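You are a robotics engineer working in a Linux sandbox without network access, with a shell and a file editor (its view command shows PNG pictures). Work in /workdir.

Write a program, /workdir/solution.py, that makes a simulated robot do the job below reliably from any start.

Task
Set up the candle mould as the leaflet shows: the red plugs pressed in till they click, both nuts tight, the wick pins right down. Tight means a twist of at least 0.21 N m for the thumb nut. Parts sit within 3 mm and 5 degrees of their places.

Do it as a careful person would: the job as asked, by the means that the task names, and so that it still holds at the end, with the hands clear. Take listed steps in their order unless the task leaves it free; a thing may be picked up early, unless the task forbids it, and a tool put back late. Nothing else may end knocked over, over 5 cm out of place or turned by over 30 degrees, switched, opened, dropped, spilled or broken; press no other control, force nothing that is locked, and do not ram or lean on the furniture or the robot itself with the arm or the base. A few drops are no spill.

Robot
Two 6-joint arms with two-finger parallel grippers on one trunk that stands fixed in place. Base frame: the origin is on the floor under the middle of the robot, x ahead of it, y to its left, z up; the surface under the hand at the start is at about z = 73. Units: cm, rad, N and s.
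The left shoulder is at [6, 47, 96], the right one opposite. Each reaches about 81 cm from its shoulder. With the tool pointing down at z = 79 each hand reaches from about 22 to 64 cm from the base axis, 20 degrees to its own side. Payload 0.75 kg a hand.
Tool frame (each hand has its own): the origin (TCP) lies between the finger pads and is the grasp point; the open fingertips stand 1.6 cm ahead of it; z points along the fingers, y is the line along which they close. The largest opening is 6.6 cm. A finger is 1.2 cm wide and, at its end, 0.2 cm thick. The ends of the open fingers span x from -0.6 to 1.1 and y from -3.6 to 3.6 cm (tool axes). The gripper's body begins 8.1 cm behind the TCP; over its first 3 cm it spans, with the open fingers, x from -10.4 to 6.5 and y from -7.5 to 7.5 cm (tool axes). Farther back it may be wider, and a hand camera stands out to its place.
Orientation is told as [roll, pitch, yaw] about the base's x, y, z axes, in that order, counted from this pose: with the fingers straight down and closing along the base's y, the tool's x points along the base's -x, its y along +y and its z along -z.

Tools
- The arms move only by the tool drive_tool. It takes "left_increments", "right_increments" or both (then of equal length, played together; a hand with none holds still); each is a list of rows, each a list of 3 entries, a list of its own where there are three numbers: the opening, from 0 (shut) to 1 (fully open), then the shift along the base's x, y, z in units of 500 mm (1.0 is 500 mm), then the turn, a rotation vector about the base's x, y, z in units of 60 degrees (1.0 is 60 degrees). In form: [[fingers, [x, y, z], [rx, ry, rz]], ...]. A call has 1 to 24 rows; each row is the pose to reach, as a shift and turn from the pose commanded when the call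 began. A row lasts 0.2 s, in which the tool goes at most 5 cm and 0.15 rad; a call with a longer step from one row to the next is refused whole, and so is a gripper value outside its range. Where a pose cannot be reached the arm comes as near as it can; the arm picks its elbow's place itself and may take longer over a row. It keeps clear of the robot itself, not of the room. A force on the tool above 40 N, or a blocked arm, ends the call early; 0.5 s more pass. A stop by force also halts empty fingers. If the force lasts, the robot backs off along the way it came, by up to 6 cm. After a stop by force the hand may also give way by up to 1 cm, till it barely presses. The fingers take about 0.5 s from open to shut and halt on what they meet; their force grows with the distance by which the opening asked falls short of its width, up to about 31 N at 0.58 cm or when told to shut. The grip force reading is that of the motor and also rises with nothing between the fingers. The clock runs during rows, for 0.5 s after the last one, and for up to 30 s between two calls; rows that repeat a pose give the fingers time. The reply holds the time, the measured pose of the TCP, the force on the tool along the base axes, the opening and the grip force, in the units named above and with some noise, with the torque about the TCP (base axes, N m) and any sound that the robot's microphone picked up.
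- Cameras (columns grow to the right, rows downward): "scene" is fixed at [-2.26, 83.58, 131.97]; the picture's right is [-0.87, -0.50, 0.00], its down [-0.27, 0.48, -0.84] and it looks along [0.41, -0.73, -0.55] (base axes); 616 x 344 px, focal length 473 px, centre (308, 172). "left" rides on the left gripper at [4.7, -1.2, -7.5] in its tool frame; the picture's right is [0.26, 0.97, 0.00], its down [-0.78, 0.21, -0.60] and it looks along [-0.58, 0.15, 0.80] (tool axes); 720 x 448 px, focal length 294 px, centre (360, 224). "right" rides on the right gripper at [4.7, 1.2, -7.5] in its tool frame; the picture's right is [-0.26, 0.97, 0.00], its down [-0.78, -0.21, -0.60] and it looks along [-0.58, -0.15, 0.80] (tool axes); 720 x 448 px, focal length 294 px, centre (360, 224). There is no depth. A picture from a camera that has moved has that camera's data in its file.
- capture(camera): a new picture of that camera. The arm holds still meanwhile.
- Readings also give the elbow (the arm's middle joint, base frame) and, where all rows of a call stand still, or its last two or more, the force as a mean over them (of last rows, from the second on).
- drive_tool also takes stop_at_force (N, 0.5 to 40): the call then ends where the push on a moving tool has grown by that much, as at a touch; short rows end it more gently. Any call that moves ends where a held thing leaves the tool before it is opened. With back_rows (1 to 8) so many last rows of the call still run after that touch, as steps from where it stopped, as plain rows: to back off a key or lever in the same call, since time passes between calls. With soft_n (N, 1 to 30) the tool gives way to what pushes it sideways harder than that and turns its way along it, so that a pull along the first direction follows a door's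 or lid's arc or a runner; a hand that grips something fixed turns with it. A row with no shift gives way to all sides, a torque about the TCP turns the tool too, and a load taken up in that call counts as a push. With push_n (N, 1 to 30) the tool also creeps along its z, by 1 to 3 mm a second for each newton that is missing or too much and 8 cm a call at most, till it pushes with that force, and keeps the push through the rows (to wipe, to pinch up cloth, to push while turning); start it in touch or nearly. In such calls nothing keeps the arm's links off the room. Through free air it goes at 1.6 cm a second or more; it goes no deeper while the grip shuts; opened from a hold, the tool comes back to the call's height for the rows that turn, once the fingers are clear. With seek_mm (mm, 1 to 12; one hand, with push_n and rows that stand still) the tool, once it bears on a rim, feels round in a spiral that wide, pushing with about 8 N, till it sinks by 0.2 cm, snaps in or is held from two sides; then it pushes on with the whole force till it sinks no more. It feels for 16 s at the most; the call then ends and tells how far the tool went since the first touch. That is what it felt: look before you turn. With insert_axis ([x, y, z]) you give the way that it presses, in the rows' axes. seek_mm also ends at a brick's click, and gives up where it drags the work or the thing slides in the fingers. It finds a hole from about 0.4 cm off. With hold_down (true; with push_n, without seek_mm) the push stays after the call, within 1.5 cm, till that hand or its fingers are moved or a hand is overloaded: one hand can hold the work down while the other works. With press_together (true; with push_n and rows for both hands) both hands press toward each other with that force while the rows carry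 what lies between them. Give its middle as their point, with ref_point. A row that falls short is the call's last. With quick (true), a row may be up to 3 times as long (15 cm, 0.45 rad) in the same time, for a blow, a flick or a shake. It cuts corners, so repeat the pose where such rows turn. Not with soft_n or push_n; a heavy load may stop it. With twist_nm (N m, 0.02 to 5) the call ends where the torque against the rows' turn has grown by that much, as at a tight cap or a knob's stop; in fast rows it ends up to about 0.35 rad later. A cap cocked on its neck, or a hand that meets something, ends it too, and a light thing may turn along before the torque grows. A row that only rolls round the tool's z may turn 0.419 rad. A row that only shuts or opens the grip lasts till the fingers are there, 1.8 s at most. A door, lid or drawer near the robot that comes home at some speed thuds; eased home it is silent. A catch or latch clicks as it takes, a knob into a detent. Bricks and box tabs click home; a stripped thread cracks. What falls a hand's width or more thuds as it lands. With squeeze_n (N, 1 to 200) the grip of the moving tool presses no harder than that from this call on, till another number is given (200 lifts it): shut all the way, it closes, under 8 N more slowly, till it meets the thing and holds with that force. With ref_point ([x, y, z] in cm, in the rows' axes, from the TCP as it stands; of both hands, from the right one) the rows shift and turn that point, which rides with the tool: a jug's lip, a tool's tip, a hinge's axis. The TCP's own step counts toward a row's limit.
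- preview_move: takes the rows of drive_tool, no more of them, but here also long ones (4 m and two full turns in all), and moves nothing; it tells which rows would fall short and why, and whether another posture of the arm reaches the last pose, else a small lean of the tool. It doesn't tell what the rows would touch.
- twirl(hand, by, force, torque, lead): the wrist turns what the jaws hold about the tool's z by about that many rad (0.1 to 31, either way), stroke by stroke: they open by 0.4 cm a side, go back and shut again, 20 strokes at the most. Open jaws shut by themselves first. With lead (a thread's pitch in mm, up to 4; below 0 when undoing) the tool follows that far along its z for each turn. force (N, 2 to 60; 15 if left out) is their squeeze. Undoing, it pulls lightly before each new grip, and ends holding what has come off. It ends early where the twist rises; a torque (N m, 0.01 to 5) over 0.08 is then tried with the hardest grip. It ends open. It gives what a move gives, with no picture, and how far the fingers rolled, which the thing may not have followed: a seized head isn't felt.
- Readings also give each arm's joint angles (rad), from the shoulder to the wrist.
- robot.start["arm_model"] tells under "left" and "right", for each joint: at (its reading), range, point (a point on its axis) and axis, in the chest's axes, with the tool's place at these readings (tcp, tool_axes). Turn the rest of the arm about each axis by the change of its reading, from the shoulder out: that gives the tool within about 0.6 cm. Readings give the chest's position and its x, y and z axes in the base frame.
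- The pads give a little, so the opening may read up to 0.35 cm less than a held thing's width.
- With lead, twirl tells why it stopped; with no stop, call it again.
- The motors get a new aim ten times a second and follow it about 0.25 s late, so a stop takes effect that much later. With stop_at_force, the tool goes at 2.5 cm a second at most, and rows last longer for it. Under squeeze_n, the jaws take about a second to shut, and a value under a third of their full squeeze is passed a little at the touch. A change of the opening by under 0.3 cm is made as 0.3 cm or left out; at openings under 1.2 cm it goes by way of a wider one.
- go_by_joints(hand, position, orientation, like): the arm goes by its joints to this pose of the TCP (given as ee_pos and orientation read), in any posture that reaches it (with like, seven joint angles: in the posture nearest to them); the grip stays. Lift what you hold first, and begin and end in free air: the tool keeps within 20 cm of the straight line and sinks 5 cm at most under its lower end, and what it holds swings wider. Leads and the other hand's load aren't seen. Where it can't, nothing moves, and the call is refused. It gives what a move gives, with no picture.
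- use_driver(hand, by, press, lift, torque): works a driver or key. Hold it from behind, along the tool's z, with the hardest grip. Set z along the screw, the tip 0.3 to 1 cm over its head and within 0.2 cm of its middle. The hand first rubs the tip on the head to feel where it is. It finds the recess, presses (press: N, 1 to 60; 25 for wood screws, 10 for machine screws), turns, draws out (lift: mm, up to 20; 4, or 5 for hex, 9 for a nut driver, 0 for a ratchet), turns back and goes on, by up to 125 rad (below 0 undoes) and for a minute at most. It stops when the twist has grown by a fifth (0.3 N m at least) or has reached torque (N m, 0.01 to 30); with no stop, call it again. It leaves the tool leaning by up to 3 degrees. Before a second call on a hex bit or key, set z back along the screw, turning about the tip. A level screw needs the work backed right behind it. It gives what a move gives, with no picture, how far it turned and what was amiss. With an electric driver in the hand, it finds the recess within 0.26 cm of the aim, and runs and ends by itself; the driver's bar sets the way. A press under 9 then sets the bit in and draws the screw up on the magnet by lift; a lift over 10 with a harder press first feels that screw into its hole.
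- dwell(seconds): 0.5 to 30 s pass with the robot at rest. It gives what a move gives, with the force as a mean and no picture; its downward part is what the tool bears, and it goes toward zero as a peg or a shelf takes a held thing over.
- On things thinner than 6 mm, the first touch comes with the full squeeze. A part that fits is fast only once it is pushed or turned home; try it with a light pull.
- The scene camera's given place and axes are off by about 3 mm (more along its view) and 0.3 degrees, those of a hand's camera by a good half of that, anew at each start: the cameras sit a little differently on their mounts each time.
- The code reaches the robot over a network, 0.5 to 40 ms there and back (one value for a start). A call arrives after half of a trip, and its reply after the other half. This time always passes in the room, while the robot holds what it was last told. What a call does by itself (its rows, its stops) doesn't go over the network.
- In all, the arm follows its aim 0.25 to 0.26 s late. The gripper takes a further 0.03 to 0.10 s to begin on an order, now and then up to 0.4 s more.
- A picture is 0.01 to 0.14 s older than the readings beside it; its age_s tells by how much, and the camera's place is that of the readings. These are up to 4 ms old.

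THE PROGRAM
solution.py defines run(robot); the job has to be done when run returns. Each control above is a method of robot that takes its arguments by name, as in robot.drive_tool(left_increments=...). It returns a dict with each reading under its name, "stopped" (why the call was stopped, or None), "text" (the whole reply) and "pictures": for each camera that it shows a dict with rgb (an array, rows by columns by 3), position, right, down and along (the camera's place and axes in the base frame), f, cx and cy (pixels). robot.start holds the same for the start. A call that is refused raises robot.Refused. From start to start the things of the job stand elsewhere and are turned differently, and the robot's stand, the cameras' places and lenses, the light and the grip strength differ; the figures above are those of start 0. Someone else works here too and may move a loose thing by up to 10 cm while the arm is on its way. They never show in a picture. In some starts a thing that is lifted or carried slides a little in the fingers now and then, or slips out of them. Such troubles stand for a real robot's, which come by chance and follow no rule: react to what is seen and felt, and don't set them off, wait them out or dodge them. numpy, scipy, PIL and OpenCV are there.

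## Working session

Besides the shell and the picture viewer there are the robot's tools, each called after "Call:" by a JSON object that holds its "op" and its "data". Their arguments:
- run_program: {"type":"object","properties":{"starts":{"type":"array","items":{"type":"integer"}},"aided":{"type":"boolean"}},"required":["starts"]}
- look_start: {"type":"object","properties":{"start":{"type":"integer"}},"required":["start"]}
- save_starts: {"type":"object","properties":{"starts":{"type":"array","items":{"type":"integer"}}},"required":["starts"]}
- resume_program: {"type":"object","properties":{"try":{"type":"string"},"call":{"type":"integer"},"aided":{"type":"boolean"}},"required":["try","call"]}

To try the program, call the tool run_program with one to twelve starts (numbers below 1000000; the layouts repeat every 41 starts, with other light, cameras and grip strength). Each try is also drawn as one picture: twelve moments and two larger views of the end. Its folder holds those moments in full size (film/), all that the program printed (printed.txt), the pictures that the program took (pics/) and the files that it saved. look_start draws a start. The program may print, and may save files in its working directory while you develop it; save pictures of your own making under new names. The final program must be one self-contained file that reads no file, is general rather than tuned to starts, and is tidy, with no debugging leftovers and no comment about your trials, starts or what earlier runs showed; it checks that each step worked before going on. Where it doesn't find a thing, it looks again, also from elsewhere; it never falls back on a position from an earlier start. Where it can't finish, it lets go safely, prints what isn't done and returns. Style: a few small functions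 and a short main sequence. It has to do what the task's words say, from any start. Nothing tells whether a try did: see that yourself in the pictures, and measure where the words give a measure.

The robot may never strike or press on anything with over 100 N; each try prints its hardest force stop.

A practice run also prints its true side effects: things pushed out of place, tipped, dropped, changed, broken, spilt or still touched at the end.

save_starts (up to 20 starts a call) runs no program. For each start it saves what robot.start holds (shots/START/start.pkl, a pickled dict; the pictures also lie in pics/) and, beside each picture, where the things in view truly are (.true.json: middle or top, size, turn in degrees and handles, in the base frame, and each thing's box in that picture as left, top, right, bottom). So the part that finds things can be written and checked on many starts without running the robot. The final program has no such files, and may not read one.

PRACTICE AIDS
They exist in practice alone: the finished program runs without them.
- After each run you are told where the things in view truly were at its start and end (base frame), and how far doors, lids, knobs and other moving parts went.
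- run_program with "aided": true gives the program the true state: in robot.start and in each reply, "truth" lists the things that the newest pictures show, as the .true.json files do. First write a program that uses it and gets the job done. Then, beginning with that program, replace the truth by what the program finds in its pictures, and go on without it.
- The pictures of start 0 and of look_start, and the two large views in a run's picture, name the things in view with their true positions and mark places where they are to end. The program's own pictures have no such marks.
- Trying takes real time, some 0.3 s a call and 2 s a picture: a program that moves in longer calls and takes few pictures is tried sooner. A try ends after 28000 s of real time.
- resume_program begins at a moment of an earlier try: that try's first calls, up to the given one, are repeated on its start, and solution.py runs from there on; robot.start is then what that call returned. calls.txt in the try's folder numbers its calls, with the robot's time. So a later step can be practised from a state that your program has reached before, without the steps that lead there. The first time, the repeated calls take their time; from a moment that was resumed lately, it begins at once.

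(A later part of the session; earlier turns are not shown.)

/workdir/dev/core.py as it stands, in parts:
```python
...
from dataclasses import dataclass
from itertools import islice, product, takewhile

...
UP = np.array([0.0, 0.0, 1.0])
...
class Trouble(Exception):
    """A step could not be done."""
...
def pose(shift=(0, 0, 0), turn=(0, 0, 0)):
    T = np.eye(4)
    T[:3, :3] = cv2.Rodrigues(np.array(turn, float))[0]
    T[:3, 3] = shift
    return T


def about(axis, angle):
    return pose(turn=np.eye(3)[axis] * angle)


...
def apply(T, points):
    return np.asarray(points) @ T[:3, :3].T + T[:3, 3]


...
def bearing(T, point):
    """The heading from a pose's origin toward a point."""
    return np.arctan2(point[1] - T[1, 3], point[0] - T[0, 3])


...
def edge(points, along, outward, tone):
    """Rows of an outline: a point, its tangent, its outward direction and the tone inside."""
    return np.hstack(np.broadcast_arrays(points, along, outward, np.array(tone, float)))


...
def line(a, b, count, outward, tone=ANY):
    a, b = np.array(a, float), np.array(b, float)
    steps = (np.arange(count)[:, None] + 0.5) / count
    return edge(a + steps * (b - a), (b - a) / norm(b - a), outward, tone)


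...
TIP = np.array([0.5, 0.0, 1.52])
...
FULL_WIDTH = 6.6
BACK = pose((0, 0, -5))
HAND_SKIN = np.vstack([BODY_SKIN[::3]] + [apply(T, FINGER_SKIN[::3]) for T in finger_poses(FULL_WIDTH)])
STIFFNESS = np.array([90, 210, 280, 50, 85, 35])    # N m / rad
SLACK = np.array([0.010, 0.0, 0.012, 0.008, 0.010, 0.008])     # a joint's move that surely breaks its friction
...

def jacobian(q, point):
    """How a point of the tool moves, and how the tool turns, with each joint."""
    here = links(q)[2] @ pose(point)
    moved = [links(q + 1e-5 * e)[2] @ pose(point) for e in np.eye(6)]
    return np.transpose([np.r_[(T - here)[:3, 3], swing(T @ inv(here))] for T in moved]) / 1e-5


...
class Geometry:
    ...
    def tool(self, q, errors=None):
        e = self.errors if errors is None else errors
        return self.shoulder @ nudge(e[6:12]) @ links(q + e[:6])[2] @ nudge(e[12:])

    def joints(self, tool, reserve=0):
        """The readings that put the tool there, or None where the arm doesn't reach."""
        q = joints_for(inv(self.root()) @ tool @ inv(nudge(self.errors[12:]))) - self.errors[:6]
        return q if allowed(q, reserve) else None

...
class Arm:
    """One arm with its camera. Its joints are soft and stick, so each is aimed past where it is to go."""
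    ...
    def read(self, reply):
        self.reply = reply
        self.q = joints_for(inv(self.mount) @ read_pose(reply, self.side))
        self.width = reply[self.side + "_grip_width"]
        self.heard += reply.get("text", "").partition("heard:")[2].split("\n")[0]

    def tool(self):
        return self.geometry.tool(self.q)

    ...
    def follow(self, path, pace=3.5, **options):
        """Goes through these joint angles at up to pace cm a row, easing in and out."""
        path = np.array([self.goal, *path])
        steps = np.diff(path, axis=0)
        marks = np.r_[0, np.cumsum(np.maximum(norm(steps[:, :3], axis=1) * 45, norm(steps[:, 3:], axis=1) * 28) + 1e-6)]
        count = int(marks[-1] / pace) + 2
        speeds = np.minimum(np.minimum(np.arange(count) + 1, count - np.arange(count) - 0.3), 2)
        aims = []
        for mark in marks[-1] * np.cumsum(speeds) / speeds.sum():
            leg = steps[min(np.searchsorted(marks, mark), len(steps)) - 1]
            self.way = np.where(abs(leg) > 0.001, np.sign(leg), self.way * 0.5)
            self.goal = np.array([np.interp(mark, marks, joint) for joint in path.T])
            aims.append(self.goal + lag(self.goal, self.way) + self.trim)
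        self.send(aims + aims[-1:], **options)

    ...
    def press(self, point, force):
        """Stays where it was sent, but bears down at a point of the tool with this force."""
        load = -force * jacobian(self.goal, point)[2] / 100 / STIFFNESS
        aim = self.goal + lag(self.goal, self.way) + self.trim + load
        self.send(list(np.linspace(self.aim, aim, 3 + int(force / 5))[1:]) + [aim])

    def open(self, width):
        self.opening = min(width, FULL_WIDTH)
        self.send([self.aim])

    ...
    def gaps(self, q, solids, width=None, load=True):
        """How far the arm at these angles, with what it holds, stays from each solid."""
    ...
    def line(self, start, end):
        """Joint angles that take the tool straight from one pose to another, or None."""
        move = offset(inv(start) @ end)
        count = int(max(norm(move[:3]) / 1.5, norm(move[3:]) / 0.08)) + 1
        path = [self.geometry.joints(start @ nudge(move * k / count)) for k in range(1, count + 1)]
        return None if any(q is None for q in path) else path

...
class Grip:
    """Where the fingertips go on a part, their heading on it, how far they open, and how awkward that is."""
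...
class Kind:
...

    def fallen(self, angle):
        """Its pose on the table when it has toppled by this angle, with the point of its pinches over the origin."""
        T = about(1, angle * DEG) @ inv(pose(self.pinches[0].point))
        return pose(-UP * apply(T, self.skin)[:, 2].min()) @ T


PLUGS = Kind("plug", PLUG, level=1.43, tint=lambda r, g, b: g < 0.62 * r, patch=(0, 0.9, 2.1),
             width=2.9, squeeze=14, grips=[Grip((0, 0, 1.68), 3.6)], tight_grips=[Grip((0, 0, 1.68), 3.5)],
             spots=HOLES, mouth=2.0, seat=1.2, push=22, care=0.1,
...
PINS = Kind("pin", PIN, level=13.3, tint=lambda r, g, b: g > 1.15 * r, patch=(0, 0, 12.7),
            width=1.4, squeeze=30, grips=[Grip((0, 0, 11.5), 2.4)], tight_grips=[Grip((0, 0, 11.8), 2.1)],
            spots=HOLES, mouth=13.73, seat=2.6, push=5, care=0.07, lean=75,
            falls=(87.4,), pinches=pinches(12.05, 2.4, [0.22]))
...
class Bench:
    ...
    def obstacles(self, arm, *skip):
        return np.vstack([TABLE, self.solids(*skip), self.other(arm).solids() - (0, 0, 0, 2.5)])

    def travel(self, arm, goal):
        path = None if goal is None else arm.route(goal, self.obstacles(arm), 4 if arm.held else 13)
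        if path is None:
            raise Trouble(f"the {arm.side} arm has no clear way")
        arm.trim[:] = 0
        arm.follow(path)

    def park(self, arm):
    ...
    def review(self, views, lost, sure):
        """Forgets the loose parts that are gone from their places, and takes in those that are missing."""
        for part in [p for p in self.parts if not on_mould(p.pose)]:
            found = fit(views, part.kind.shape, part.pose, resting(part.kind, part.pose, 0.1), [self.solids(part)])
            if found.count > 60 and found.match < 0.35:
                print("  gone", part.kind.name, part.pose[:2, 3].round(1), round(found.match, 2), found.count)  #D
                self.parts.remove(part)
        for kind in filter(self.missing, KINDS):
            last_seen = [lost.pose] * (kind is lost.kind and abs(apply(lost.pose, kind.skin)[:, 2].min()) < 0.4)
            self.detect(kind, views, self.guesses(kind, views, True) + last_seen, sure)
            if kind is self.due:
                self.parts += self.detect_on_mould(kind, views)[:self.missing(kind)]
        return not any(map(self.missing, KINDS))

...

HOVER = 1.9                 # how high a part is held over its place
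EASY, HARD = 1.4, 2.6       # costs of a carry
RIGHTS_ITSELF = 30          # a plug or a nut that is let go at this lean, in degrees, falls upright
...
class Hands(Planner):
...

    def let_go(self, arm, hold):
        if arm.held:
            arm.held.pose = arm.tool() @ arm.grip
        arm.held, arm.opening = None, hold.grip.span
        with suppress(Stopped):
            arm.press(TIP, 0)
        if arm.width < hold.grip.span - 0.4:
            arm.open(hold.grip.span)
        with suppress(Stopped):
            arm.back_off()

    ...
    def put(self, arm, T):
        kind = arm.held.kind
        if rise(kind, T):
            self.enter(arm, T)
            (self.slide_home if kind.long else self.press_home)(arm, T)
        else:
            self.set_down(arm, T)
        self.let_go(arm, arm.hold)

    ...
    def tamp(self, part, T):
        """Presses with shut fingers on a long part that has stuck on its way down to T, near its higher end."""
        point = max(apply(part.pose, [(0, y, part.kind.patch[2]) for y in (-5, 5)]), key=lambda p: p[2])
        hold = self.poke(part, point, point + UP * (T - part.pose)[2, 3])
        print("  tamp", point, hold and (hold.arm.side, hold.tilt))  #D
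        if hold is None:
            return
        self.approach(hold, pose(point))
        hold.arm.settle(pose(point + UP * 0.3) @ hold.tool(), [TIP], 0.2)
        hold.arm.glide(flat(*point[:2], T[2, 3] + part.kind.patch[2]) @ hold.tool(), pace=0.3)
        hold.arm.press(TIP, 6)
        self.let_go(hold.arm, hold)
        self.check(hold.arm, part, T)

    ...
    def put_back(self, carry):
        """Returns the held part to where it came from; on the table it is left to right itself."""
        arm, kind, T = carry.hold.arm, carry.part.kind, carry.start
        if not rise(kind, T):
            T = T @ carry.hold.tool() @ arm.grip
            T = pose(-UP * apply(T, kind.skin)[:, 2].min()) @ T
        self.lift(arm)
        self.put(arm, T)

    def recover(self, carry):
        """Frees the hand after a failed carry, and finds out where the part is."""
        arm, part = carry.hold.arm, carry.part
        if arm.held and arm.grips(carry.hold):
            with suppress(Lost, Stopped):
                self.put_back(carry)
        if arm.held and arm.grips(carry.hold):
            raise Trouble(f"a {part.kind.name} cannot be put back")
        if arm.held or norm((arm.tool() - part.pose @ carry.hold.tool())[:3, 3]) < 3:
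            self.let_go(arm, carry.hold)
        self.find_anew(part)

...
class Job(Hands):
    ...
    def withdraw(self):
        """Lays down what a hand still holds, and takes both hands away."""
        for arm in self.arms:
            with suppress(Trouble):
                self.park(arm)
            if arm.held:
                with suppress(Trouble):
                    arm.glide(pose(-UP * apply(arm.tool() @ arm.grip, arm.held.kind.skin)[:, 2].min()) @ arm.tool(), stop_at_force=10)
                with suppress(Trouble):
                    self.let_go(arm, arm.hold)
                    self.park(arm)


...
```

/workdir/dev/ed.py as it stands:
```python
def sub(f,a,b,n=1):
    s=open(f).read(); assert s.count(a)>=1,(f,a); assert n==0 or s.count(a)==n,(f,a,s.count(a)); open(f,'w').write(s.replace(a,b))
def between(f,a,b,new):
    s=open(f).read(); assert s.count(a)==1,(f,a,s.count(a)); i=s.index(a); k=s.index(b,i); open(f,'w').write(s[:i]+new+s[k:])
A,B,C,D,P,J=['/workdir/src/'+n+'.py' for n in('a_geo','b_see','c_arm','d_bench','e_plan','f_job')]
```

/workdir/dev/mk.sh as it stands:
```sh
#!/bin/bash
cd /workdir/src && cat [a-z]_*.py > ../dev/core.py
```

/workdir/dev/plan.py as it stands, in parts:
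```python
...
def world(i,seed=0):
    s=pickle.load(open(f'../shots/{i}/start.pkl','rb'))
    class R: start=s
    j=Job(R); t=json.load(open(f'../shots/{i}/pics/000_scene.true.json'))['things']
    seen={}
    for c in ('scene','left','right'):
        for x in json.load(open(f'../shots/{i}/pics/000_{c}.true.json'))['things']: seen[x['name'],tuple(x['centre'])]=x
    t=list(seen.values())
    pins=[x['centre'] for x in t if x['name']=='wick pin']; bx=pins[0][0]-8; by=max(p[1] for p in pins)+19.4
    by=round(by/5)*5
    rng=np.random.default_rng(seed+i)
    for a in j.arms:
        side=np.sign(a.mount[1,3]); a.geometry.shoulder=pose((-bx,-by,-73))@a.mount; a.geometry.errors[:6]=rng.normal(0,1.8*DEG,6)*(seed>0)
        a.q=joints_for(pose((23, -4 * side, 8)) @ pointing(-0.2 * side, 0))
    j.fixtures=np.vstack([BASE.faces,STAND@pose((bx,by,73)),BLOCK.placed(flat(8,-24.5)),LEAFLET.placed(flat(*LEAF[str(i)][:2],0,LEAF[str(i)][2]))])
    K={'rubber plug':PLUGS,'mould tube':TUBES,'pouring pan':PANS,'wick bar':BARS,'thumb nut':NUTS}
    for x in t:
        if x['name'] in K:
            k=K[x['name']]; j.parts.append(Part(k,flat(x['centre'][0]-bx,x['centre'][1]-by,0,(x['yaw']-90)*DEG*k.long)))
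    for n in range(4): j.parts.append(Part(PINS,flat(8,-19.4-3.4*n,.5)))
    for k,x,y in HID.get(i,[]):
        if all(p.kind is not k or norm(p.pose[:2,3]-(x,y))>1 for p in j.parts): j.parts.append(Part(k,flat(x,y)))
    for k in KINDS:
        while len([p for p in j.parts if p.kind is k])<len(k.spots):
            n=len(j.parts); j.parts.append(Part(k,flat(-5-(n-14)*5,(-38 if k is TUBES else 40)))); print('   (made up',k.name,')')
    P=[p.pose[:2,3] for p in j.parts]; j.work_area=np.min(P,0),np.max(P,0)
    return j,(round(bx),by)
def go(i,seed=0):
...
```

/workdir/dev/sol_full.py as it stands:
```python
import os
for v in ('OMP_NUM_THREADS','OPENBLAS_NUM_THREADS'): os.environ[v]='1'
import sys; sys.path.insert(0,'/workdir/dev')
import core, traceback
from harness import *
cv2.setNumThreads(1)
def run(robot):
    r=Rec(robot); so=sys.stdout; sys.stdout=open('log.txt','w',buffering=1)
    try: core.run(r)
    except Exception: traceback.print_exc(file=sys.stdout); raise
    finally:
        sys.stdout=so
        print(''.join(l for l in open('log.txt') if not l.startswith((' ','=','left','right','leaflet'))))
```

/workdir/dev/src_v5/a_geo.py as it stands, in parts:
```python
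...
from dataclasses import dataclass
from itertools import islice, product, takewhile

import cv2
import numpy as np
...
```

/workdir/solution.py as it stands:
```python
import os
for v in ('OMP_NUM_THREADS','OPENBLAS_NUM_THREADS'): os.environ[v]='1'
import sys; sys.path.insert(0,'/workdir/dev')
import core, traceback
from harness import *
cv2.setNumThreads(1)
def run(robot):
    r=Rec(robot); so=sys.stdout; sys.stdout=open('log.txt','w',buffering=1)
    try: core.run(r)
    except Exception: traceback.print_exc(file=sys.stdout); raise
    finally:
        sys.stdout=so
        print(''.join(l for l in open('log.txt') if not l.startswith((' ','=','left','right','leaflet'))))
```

```bash
cd /workdir/dev; python - <<'E'
from ed import *
sub(D,'''            last_seen = [lost.pose] * (kind is lost.kind and abs(apply(lost.pose, kind.skin)[:, 2].min()) < 0.4)
''','''            last_seen = [lost.pose] if kind is lost.kind and abs(kind.bottom(lost.pose)) < 0.4 else []
''')
sub(D,'''    def fallen(self, angle):''','''    def bottom(self, T):
        return apply(T, self.skin)[:, 2].min()

    def fallen(self, angle):''')
sub(D,"return pose(-UP * apply(T, self.skin)[:, 2].min()) @ T","return pose(-UP * self.bottom(T)) @ T")
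sub(J,"T = pose(-UP * apply(T, kind.skin)[:, 2].min()) @ T","T = pose(-UP * kind.bottom(T)) @ T")
sub(J,"pose(-UP * apply(arm.tool() @ arm.grip, arm.held.kind.skin)[:, 2].min()) @ arm.tool()","pose(-UP * arm.held.kind.bottom(arm.tool() @ arm.grip)) @ arm.tool()")
sub(D,"grips=[Grip((0, 0, 1.68), 3.6)], tight_grips=[Grip((0, 0, 1.68), 3.5)]","grips=[Grip((0, 0, 1.7), 3.35)], tight_grips=[Grip((0, 0, 1.7), 3.3)]")
# letting go
sub(J,'''    def let_go(self, arm, hold):
        if arm.held:
            arm.held.pose = arm.tool() @ arm.grip
        arm.held, arm.opening = None, hold.grip.span
        with suppress(Stopped):
            arm.press(TIP, 0)
        if arm.width < hold.grip.span - 0.4:
            arm.open(hold.grip.span)
''','''    def let_go(self, arm, width):
        if arm.held:
            arm.held.pose = arm.tool() @ arm.grip
        arm.held, arm.opening = None, min(width, FULL_WIDTH)
        with suppress(Stopped):
            arm.press(TIP, 0)
        if arm.width < arm.opening - 0.3:
            arm.open(width)
''')
sub(J,"self.let_go(arm, arm.hold)","self.let_go(arm, arm.hold.grip.span)",2)
sub(J,"self.let_go(hold.arm, hold)","self.let_go(hold.arm, 0)",2)
sub(J,"            self.let_go(arm, carry.hold)\n","            self.let_go(arm, max(carry.hold.grip.span, arm.width + 1.7 * (arm.opening == 0)))\n")
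# low carrying
sub(A,"from itertools import","from heapq import heappop, heappush\nfrom itertools import")
sub(P,"HOVER = 1.9                 # how high a part is held over its place\n","")
sub(C,"BACK = pose((0, 0, -5))\n","BACK = pose((0, 0, -5))\nHOVER, STRIDE = 1.9, 2.0    # how high a part is held over its place, and the step in which its way is planned\n")
s=open(C).read()
s+='''
    def low_route(self, goal, solids, edge):
        """A way for the held part that goes round things rather than over them, so that it can't fall far. Or None.

        It is searched on a grid: along the straight way, aside and up. The part stays beyond x = edge."""
        straight = np.linspace(self.q, goal, int(arc_length(goal - self.q) / STRIDE) + 2)
        tools = [self.geometry.tool(q) for q in straight]
        levels = [(self.held.kind.bottom(T @ self.grip) - HOVER) / STRIDE for T in tools]
        aside = about(2, bearing(tools[0], tools[-1][:3, 3]))[:3, 1]
        first, last = (0, 0, max(0, round(levels[0]))), (len(tools) - 1, 0, max(0, round(levels[-1])))
        floor = min(1.0, *(self.gaps(q, solids).min() for q in (self.q, goal))) - 0.25
        heap, seen = [(0, 0, first, [])], set()
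        while heap and len(seen) < 5000:
            _, cost, cell, path = heappop(heap)
            if cell in seen:
                continue
            seen.add(cell)
            along, across, up = cell
            T = pose(STRIDE * (across * aside + (up - levels[along]) * UP)) @ tools[along]
            q = self.geometry.joints(T, 0.3)
            if q is None or path and (arc_length(q - path[-1]) > 6 * STRIDE or across and T[0, 3] < edge):
                continue
            gap = self.gaps(q, solids).min()
            if gap < (floor if cell[:2] in (first[:2], last[:2]) else 1.2):
                continue
            if cell == last:
                path = [self.q, *path[1:], goal]
                return path[1:] if all(self.gaps((a + b) / 2, solids).min() > floor for a, b in zip(path, path[1:])) else None
            for step in product((0, 1), (-1, 0, 1), (-1, 0, 1)):
                then = tuple(map(sum, zip(cell, step)))
                if then[0] <= last[0] and abs(then[1]) < 11 and 0 <= then[2] < 14:
                    total = cost + norm(step) * (1 + 0.6 * then[2] + 4 * max(0, 1.8 - gap))
                    rest = norm(np.subtract(last, then)) + 0.3 * abs(last[2] ** 2 - then[2] ** 2)
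                    heappush(heap, (total + 1.3 * rest, total, then, path + [q]))
        return None
'''
open(C,'w').write(s)
sub(C,'''        marks = np.r_[0, np.cumsum(np.maximum(norm(steps[:, :3], axis=1) * 45, norm(steps[:, 3:], axis=1) * 28) + 1e-6)]
''','''        marks = np.r_[0, np.cumsum(arc_length(steps) + 1e-6)]
''')
sub(C,'''def jacobian(q, point):''','''def arc_length(step):
    """About how far the hand goes with this step of the joints."""
    return np.maximum(norm(step[..., :3], axis=-1) * 45, norm(step[..., 3:], axis=-1) * 28)


def jacobian(q, point):''')
sub(D,'''        path = None if goal is None else arm.route(goal, self.obstacles(arm), 4 if arm.held else 13)
        if path is None:
            raise Trouble(f"the {arm.side} arm has no clear way")
        arm.trim[:] = 0
        arm.follow(path)
''','''        path, solids = None, self.obstacles(arm)
        if goal is not None:
            path = arm.held and arm.low_route(goal, solids, self.work_area[0][0] + 3)
            path = path or arm.route(goal, solids, 4 if arm.held else 13)
        if path is None:
            raise Trouble(f"the {arm.side} arm has no clear way")
        arm.trim[:] = 0
        arm.follow(path, 2.2 if arm.held else 3.5)
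''')
E
bash mk.sh; cat > t33.py <<'E'
"""low routes on all layouts"""
import os
for v in ('OMP_NUM_THREADS','OPENBLAS_NUM_THREADS'): os.environ[v]='1'
import plan,core,sys,time
from core import *
np.set_printoptions(precision=1,suppress=True,linewidth=200)
old=Arm.route; stats={}; line=[]
def prof(a,p):
    p=np.array([a.q,*p]); P=np.vstack([np.linspace(u,v,int(arc_length(v-u)/.7)+1,endpoint=False) for u,v in zip(p,p[1:])])
    h=np.array([a.held.kind.bottom(a.geometry.tool(q)@a.grip) for q in P]); return len(P)*.6,h.mean(),h.max(),(h>7).sum()*.6
def route(a,goal,solids,lowest):
    p=old(a,goal,solids,lowest)
    if a.held and p:
        t=time.time(); l=a.low_route(goal,solids,J[0].work_area[0][0]+3); t=time.time()-t
        o=prof(a,p); n=prof(a,l) if l else None
        stats.setdefault(a.held.kind.name,[]).append((*o,*(n or o),l is None,t))
        line.append(f"{a.held.kind.name[:2]}{o[2]:.0f}>{n[2]:.0f}" if n else a.held.kind.name[:2]+'NONE')
    return p
Arm.route=route; J=[0]; ow=plan.world
def world(*a):
    r=ow(*a); J[0]=r[0]; return r
plan.world=world
import io,contextlib
for i in map(int,sys.argv[1:]):
    with contextlib.redirect_stdout(io.StringIO()) as f: plan.go(i,1)
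    print(i,' '.join(line),[w for w in f.getvalue().split() if '!' in w]); line.clear()
for k,v in stats.items(): print(k,len(v),np.mean(v,0).round(2),np.max(v,0)[-1])
E
tail -15 plan.py; (python t33.py 0 4 5 12 > /tmp/a.txt 2>&1 &  python t33.py 8 16 29 36 > /tmp/b.txt 2>&1; wait); cat /tmp/a.txt /tmp/b.txt
```

```text
        j.approach=lambda h,T: log.append('SHOVE'+h.arm.side[0]); j.let_go=lambda *a:0
        pts=[]
        for a in j.arms: a.settle=lambda T,*x: pts.append(T); a.glide=lambda T,**k: pts.append(T)
        j.find_anew=lambda p: setattr(p,'pose',pose((pts[1]-pts[0])[:3,3]*(1-1.1/norm((pts[1]-pts[0])[:3,3])))@p.pose)
        return Job.shove(j,part)
    j.shove=shove
    try:
        for k in KINDS:
            j.step(k)
            if k is NUTS:
                for p in [p for p in j.parts if p.kind is NUTS]: n=Nut(j,p); log.append('[%s%d:%d]'%(n.arm.side[0],n.hold.tilt/DEG+.5,(len(n.path)-1)*7.5))
    except Trouble as e: log.append('FAIL '+str(e))
    print(i,b,'%.0fs'%(time.time()-t0),' '.join(log),flush=True)
if __name__=='__main__':
    for i in eval(sys.argv[1]): go(i,int(sys.argv[2]) if len(sys.argv)>2 else 0)
Traceback (most recent call last):
  File "/workdir/dev/t33.py", line 25, in <module>
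    with contextlib.redirect_stdout(io.StringIO()) as f: plan.go(i,1)
                                                         ~~~~~~~^^^^^
  File "/workdir/dev/plan.py", line 60, in go
    j.step(k)
    ~~~~~~^^^
  File "/workdir/dev/core.py", line 1794, in step
    self.rescue_all()
    ~~~~~~~~~~~~~~~^^
  File "/workdir/dev/core.py", line 1789, in rescue_all
    self.move(carry)
    ~~~~~~~~~^^^^^^^
  File "/workdir/dev/plan.py", line 45, in move
    at(a,pose(UP*(rise(k,c.start)+HOVER))@c.start@G); trav(a,a.geometry.joints(pose(UP*(rise(k,c.end)+HOVER))@c.end@G),'bring')
                                                      ~~~~^^^^^^^^^^^^^^^^^^^^^^^^^^^^^^^^^^^^^^^^^^^^^^^^^^^^^^^^^^^^^^^^^^^^^
  File "/workdir/dev/plan.py", line 38, in trav
    p=a.route(q,j.obstacles(a),4 if a.held else 13)
  File "/workdir/dev/t33.py", line 14, in route
    t=time.time(); l=a.low_route(goal,solids,J[0].work_area[0][0]+3); t=time.time()-t
                     ~~~~~~~~~~~^^^^^^^^^^^^^^^^^^^^^^^^^^^^^^^^^^^^
  File "/workdir/dev/core.py", line 788, in low_route
    heappush(heap, (total + 1.3 * rest, total, then, path + [q]))
    ~~~~~~~~^^^^^^^^^^^^^^^^^^^^^^^^^^^^^^^^^^^^^^^^^^^^^^^^^^^^^
ValueError: The truth value of an array with more than one element is ambiguous. Use a.any() or a.all()
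Traceback (most recent call last):
  File "/workdir/dev/t33.py", line 25, in <module>
    with contextlib.redirect_stdout(io.StringIO()) as f: plan.go(i,1)
                                                         ~~~~~~~^^^^^
  File "/workdir/dev/plan.py", line 60, in go
    j.step(k)
    ~~~~~~^^^
  File "/workdir/dev/core.py", line 1794, in step
    self.rescue_all()
    ~~~~~~~~~~~~~~~^^
  File "/workdir/dev/core.py", line 1789, in rescue_all
    self.move(carry)
    ~~~~~~~~~^^^^^^^
  File "/workdir/dev/plan.py", line 45, in move
    at(a,pose(UP*(rise(k,c.start)+HOVER))@c.start@G); trav(a,a.geometry.joints(pose(UP*(rise(k,c.end)+HOVER))@c.end@G),'bring')
                                                      ~~~~^^^^^^^^^^^^^^^^^^^^^^^^^^^^^^^^^^^^^^^^^^^^^^^^^^^^^^^^^^^^^^^^^^^^^
  File "/workdir/dev/plan.py", line 38, in trav
    p=a.route(q,j.obstacles(a),4 if a.held else 13)
  File "/workdir/dev/t33.py", line 14, in route
    t=time.time(); l=a.low_route(goal,solids,J[0].work_area[0][0]+3); t=time.time()-t
                     ~~~~~~~~~~~^^^^^^^^^^^^^^^^^^^^^^^^^^^^^^^^^^^^
  File "/workdir/dev/core.py", line 768, in low_route
    _, cost, cell, path = heappop(heap)
                          ~~~~~~~^^^^^^
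ValueError: The truth value of an array with more than one element is ambiguous. Use a.any() or a.all()
```

```bash
cd /workdir/dev; python - <<'E'
from ed import *
s=open(C).read(); i=s.index("        heap, seen = [(0, 0, first, [])], set()")
s=s[:i]+'''        heap, paths = [(0, 0, first, ())], {(): []}
        while heap and len(paths) < 5000:
            _, cost, cell, before = heappop(heap)
            if cell in paths:
                continue
            along, across, up = cell
            T = pose(STRIDE * (across * aside + (up - levels[along]) * UP)) @ tools[along]
            q = self.geometry.joints(T, 0.3)
            path = paths[cell] = paths[before] + [q]
            if q is None or before and arc_length(q - path[-2]) > 6 * STRIDE or across and T[0, 3] < edge:
                continue
            gap = self.gaps(q, solids).min()
            if gap < (floor if cell[:2] in (first[:2], last[:2]) else 1.2):
                continue
            if cell == last:
                path = [self.q, *path[1:-1], goal]
                return path[1:] if all(self.gaps((a + b) / 2, solids).min() > floor for a, b in zip(path, path[1:])) else None
            for step in product((0, 1), (-1, 0, 1), (-1, 0, 1)):
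                then = tuple(map(sum, zip(cell, step)))
                if then not in paths and then[0] <= last[0] and abs(then[1]) < 11 and 0 <= then[2] < 14:
                    total = cost + dist(cell, then) * (1 + 0.6 * then[2] + 4 * max(0, 1.8 - gap))
                    rest = dist(then, last) + 0.3 * abs(last[2] ** 2 - then[2] ** 2)
                    heappush(heap, (total + 1.3 * rest, total, then, cell))
        return None
'''
open(C,'w').write(s)
sub(A,"takewhile\n","takewhile\nfrom math import dist\n")
E
bash mk.sh; (python t33.py 0 4 5 12 > /tmp/a.txt 2>&1 &  python t33.py 8 16 29 36 > /tmp/b.txt 2>&1; wait); cat /tmp/a.txt /tmp/b.txt
```

```text
0 ba22>8 pl17>4 pl18>4 pl20>6 pl20>4 tu8>8 tu20>6 tu19>6 tu20>8 paNONE ba18>18 nu18>18 nu17>18 piNONE pi19>16 pi23>16 pi23>16 pi16>16 []
4 tu12>4 tu21>12 ba2>2 pl17>4 pl18>4 pl19>4 pl21>4 tu16>8 tu16>6 tu16>6 tu23>6 pa18>18 baNONE nu22>18 nu18>18 pi23>16 pi19>16 pi23>16 pi19>16 []
5 tu20>6 nu22>8 pl13>10 pl20>12 pl17>12 pl18>8 pl22>6 tu12>6 tu21>6 tu18>6 tu22>8 pa18>18 ba10>2 ba18>18 nu11>6 nu17>18 nu18>18 pi19>16 pi19>16 pi19>15 pi19>15 []
12 tu20>10 nu10>4 pl5>2 pl16>4 pl5>2 pl16>4 pl2>2 pl16>4 pl2>2 pl16>6 ba10>2 tu16>6 tu17>6 tu20>6 tu22>8 pa26>18 ba22>18 nu17>18 nu18>18 pi19>16 pi19>16 pi19>16 pi19>16 []
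bar 8 [54.8 12.2 15.6 46.2 50.4  7.7 11.2 28.2  0.1  2.5] 9.537417650222778
plug 21 [78.5 12.  15.3 65.3 76.   3.4  5.   6.1  0.   1.6] 3.6781370639801025
tube 20 [82.3 13.8 17.9 71.5 68.4  4.   6.8  4.5  0.   1.6] 4.1385955810546875
pan 4 [87.2 16.7 21.2 80.4 82.3 11.4 18.9 56.1  0.2  5.8] 8.213463544845581
nut 11 [57.8 13.2 17.  48.2 80.9  6.2 14.6 19.   0.   2.6] 5.875185966491699
pin 17 [ 60.3  17.1  19.7  60.3 107.2   6.7  16.2  36.5   0.1   4.1] 8.429258823394775
8 nu19>8 tu8>4 pl20>6 pl18>6 pl20>6 pl20>6 tu18>6 tu18>6 tu18>6 tu22>6 pa18>18 ba18>18 nu23>18 nu18>18 pi19>16 pi19>16 pi16>15 pi19>15 []
16 pl21>4 pl13>4 pl17>4 pl5>2 pl17>4 tu12>6 tu17>6 tu18>6 tu20>6 pa17>18 ba14>2 baNONE nu14>2 nu17>18 nu17>18 pi19>15 pi16>15 pi19>16 piNONE []
29 ba18>12 pl14>6 pl18>4 pl21>6 []
36 tu20>8 pl17>4 pl17>4 pl18>6 pl21>4 tu12>6 tu20>6 tu21>6 tu20>8 pa18>18 ba18>18 nu22>18 nu18>18 pi23>16 pi19>16 pi23>16 pi19>16 []
nut 8 [57.1 15.  18.5 50.1 75.2  6.  14.7 17.9  0.   3.1] 7.990223407745361
tube 14 [75.6 14.1 17.5 66.3 68.1  3.8  6.   2.4  0.   1.8] 3.3198554515838623
plug 16 [81.8 13.8 17.3 70.  73.5  3.1  4.7  0.   0.   1.9] 5.644178867340088
pan 3 [59.2 14.9 17.9 52.2 59.2  8.3 17.9 25.4  0.   5.4] 7.458112478256226
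bar 5 [77.4 14.3 17.4 67.4 66.7  9.5 13.6 44.3  0.2  4.5] 7.567676782608032
pin 12 [53.5 16.5 18.9 53.5 90.3  7.  16.  30.8  0.1  3.5] 5.598411798477173
```

```bash
cd /workdir/dev; python - <<'E'
from ed import *
sub(D,'''        path, solids = None, self.obstacles(arm)
        if goal is not None:
            path = arm.held and arm.low_route(goal, solids, self.work_area[0][0] + 3)
            path = path or arm.route(goal, solids, 4 if arm.held else 13)
        if path is None:
''','''        path, solids = None, self.obstacles(arm)
        if goal is not None and arm.held and arm.held.kind is not PINS:
            path = arm.low_route(goal, solids, self.work_area[0][0] + 3)
        if goal is not None and not path:
            path = arm.route(goal, solids, 4 if arm.held else 13)
        if not path:
''')
E
bash mk.sh; export OMP_NUM_THREADS=1 OPENBLAS_NUM_THREADS=1; (python plan.py "[29]" 1 > /tmp/a.txt 2>&1 &  python plan.py "[29]" 0 > /tmp/b.txt 2>&1; wait); cat /tmp/a.txt /tmp/b.txt; grep -n "pick\|found p[al]\|found bar\|found tube" ../runs/028_start29/log.txt
```

```text
29 (40, 5) 21s baL0->-11,-4(0.0) plL20(0.8) plL0(0.1) plL-30(2.1) FAIL there is no way to bring a plug to its place
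  screw left 10 285.0 {('l', 10): 285.0, ('l', 20): 285.0, ('l', 28): 285.0, ('l', 35): 285.0, ('r', 42): 30.0}
  screw right 10 285.0 {('l', 20): 75.0, ('l', 28): 105.0, ('l', 35): 120.0, ('l', 42): 135.0, ('r', 10): 285.0, ('r', 20): 285.0, ('r', 28): 240.0, ('r', 35): 225.0}
29 (40, 5) 39s baL0->-11,-4(0.0) plL20(0.8) plL0(0.1) plL28(1.8) plL-30(2.0) tuL10(0.4) tuR20(0.8) tuR10(0.4) tuR0(0.4) paL10s-11(2.0) baL0(0.0) nuL28(0.8) nuL0(0.0) [l10:277] [r10:277] piR42(1.2) piR35(0.8) piR28(0.7) piR20(0.3)
8:  found plug [-0.69 28.09  0.02] [0. 0. 1.] 0.92 671
9:  found plug [-11.59  20.88   0.02] [-0.  0.  1.] 0.86 626
10:  found plug [-19.9   25.81   0.02] [-0. -0.  1.] 0.83 459
11:  found plug [-19.81  15.81   0.02] [-0.  0.  1.] 0.84 413
12:  found tube [  0.19 -24.47   0.01] [-0. -0.  1.] 0.84 939
13:  found tube [ -6.99 -22.71   0.01] [-0. -0.  1.] 0.83 987
14:  found tube [6.8  2.1  0.03] [-0. -0.  1.] 0.82 1607
15:  found tube [-10.25 -30.04  -0.  ] [-0. -0.  1.] 0.8 714
16:  found pan [-19.02  -2.4   -0.01] [-0.  0.  1.] 0.88 819
17:  found bar [-8.79 -0.54  0.03] [-0. -0.  1.] 0.97 1737
25:  pick bar [-8.8 -0.5  0. ] left tilt 0 0 hd -10 to [-11.9  -4.    0. ] hd 180 cost 0.0 t 52.1 call 60
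31:    self.pick(carry)
33:  File "/workdir/dev/core.py", line 1381, in pick
```

```bash
cd /workdir/dev; python - <<'E'
from ed import *
sub('sol_full.py',"    except Exception: traceback.print_exc(file=sys.stdout); raise\n","    except Exception: print('CRASH',traceback.format_exc()[-700:])\n")
E
cp sol_full.py ../solution.py; export OMP_NUM_THREADS=1 OPENBLAS_NUM_THREADS=1
cat > t34.py <<'E'
"""smoke test: replay a run up to its end with the present code where the calls still agree in name"""
import sys,core,io,contextlib
from harness import *
class R(Replay):
    def checkpoint(s,j,name,e): pass
    def tell(s,*a): print()
    def nut(s,*a): pass
f=io.StringIO()
try:
    with contextlib.redirect_stdout(f): core.run(R(sys.argv[1]))
except End as e: print('end',e)
print(f.getvalue()[-900:])
E
python t34.py 028_start29; python t34.py 028_start20; python dryrun.py 4 | grep -v "^   " | cut -c1-150 | tail -32
```

```text
end 72 drive_tool
0.54  0.03] [-0. -0.  1.] 0.97 1737
  found nut [ 7.05 28.45  0.06] [-0. -0.  1.] 0.92 785
  found nut [ 0.98 21.26  0.07] [-0. -0.  1.] 0.91 694
  found pin [  7.96 -19.43   0.53] [ 0.01 -0.02  1.  ] 0.87 322
  found pin [  8.   -22.81   0.51] [ 0.   -0.02  1.  ] 0.86 296
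  found pin [  8.03 -26.23   0.51] [ 0.   -0.02  1.  ] 0.81 294
  found pin [  8.06 -29.64   0.51] [-0.   -0.02  1.  ] 0.81 282
  pick bar [-8.8 -0.5  0. ] left tilt 0 0 hd -10 to [-11.9  -4.    0. ] hd 180 cost 0.0 t 52.1 call 60
    located [-0.73 -0.02  0.01] 0.43 83 others []
    rivals [(0.45, 49), (0.56, 51), (0.85, 71), (0.85, 71), (0.85, 71), (0.54, 90), (0.53, 90), (0.39, 108), (0.42, 118), (0.3, 134)]
Trying again, since a bar is not where it was.
  found bar [-11.93  -7.09   0.  ] [ 0. -0.  1.] 0.98 338
  pick plug [-11.6  20.9   0. ] left tilt 20 0 hd -19 to [ 0.  -7.5  1.2] hd -55 cost 0.7 t 143.1 call 71

end 88 drive_tool


       settle [0.4]
      probe [ 0.05 -0.11  1.34] [-0.1 -0.3 -0. ] [-1.5, 1.0, 1.7] 2.83 0
      down [ 0.04 -0.07  1.37] [-0.1 -0.   0. ] [0.0, -0.1, 0.2] 2.83 0
      22 [ 0.02 -0.06  1.07] [ 0.2 -0.1 -0.2] [1.2, -1.5, 20.9] 2.83 1
    check plug [-0.1 -0.2  0.2] [-0.1  0.2 -0. ] 0.76 0.78 51 error 0.03
  pick plug [-11.3  27.5   0. ] left tilt 0 0 hd -32 to [ 0.  -2.5  1.2] hd -52 cost 0.3 t 152.4 call 77
    located [-0.13 -0.21 -0.01] 0.24 75 others []
Trying again, since a plug is not where it was.
  found plug [-11.98  18.75   0.01] [-0.  0.  1.] 0.81 216
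    check plug [ 0.5 -0.5  0.6] [ 0.1  0.1 -0. ] 0.46 0.39 58 error 0.06
    check plug [-6.  -3.9  1.1] [ 0.2 -0.3  0. ] 0.37 0.34 137 error 0.12
    check plug [-0.7 -4.9  2.6] [ 0.4 -0.1  0. ] 0.33 0.27 147 error 0.28
  pick plug [-12.   18.7   0. ] left tilt 10 0 hd -46 to [ 0.  -2.5  1.2] hd -52 cost 0.3 t 170.7 call 87

== explored
  pick tube [ 5.5 -4.1  0. ] left tilt 35 0 hd -43 to [-13.3 -15.7   0. ] hd -62 cost 0.4 t 0.0 call 0
  pick tube [  6.5 -12.    0. ] left tilt 66 0 hd -59 to [-19.3 -17.7   0. ] hd -79 cost 3.1 t 0.0 call 0
  pick bar [-8.8  2.8  0. ] left tilt 10 0 hd -11 to [-13.3   2.3   0. ] hd 0 cost 0.1 t 0.0 call 0
  pick plug [-4.9 23.9  0. ] left tilt 28 0 hd -73 to [ 0.  -7.5  1.2] hd -48 cost 0.7 t 0.0 call 0
  pick plug [-15.1  20.1   0. ] left tilt 20 0 hd -61 to [ 0.  -2.5  1.2] hd -45 cost 0.7 t 0.0 call 0
  pick plug [-15.4  26.1   0. ] left tilt 10 0 hd -29 to [0.  2.5 1.2] hd -54 cost 0.6 t 0.0 call 0
  pick plug [-17.7  33.    0. ] left tilt 35 0 hd -55 to [0.  7.5 1.2] hd 10 cost 1.2 t 0.0 call 0
== plug
  pick tube [ -6.3 -17.7   0. ] left tilt 42 0 hd -46 to [0.  7.5 2.6] hd -86 cost 1.1 t 0.0 call 0
  pick tube [-13.3 -15.7   0. ] left tilt 20 0 hd -62 to [0.  2.5 2.6] hd -66 cost 1.0 t 0.0 call 0
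  pick tube [-19.3 -17.7   0. ] left tilt 28 0 hd -67 to [ 0.  -2.5  2.6] hd -81 cost 0.6 t 0.0 call 0
  pick tube [-12.9 -37.7   0. ] right tilt 20 0 hd 25 to [ 0.  -7.5  2.6] hd 81 cost 1.0 t 0.0 call 0
== tube
  pick pan [-19.3  -0.1   0. ] left tilt 28 0 hd 179 to [ 0.   0.  11.1] hd 180 cost 0.4 t 0.0 call 0
== pan
  pick bar [-13.3   2.3   0. ] left tilt 28 0 hd 180 to [ 0.   0.  12.5] hd 180 cost 0.3 t 0.0 call 0
== bar
  pick nut [ 5.2 15.5  0. ] left tilt 42 0 hd -100 to [  0.  -11.8  14.4] hd -51 cost 1.2 t 0.0 call 0
  pick nut [ 1.7 21.3  0. ] left tilt 20 0 hd -48 to [ 0.  11.8 14.4] hd -34 cost 0.5 t 0.0 call 0
== nut
  screw left 10 285.0 {('l', 10): 285.0, ('l', 20): 270.0, ('l', 28): 240.0, ('l', 35): 225.0}
  screw right 20 150.0 {('l', 35): 45.0, ('l', 42): 75.0, ('r', 10): 120.0, ('r', 20): 150.0, ('r', 28): 150.0, ('r', 35): 165.0, ('r', 42): 165.0}
== down
== tight
  pick pin [  8.  -29.6   0.5] right tilt 66 0 hd 47 to [0.  7.5 2.6] hd 29 cost 1.9 t 0.0 call 0
  pick pin [  8.  -26.2   0.5] right tilt 50 0 hd 62 to [0.  2.5 2.6] hd 51 cost 1.3 t 0.0 call 0
  pick pin [  8.  -19.4   0.5] right tilt 42 0 hd -16 to [ 0.  -2.5  2.6] hd 36 cost 1.1 t 0.0 call 0
  pick pin [  8.  -22.8   0.5] right tilt 28 0 hd 29 to [ 0.  -7.5  2.6] hd 69 cost 0.8 t 0.0 call 0
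== pin
The candle mould is set up.
```

```bash
cd /workdir/dev; cp core.py core_029.py; export OMP_NUM_THREADS=1 OPENBLAS_NUM_THREADS=1; mkdir -p bg; cp core.py plan.py leaf.json bg/; cd bg; sed -i "s#\.\./shots#/workdir/shots#g" plan.py; nohup nice -n 19 bash -c 'for s in 1 2 3; do python plan.py "[29,26,10,6,34,23,3,15,20,12,18,31]" $s; done' > out.txt 2>&1 &
sleep 1; echo started
```

```text
started
```

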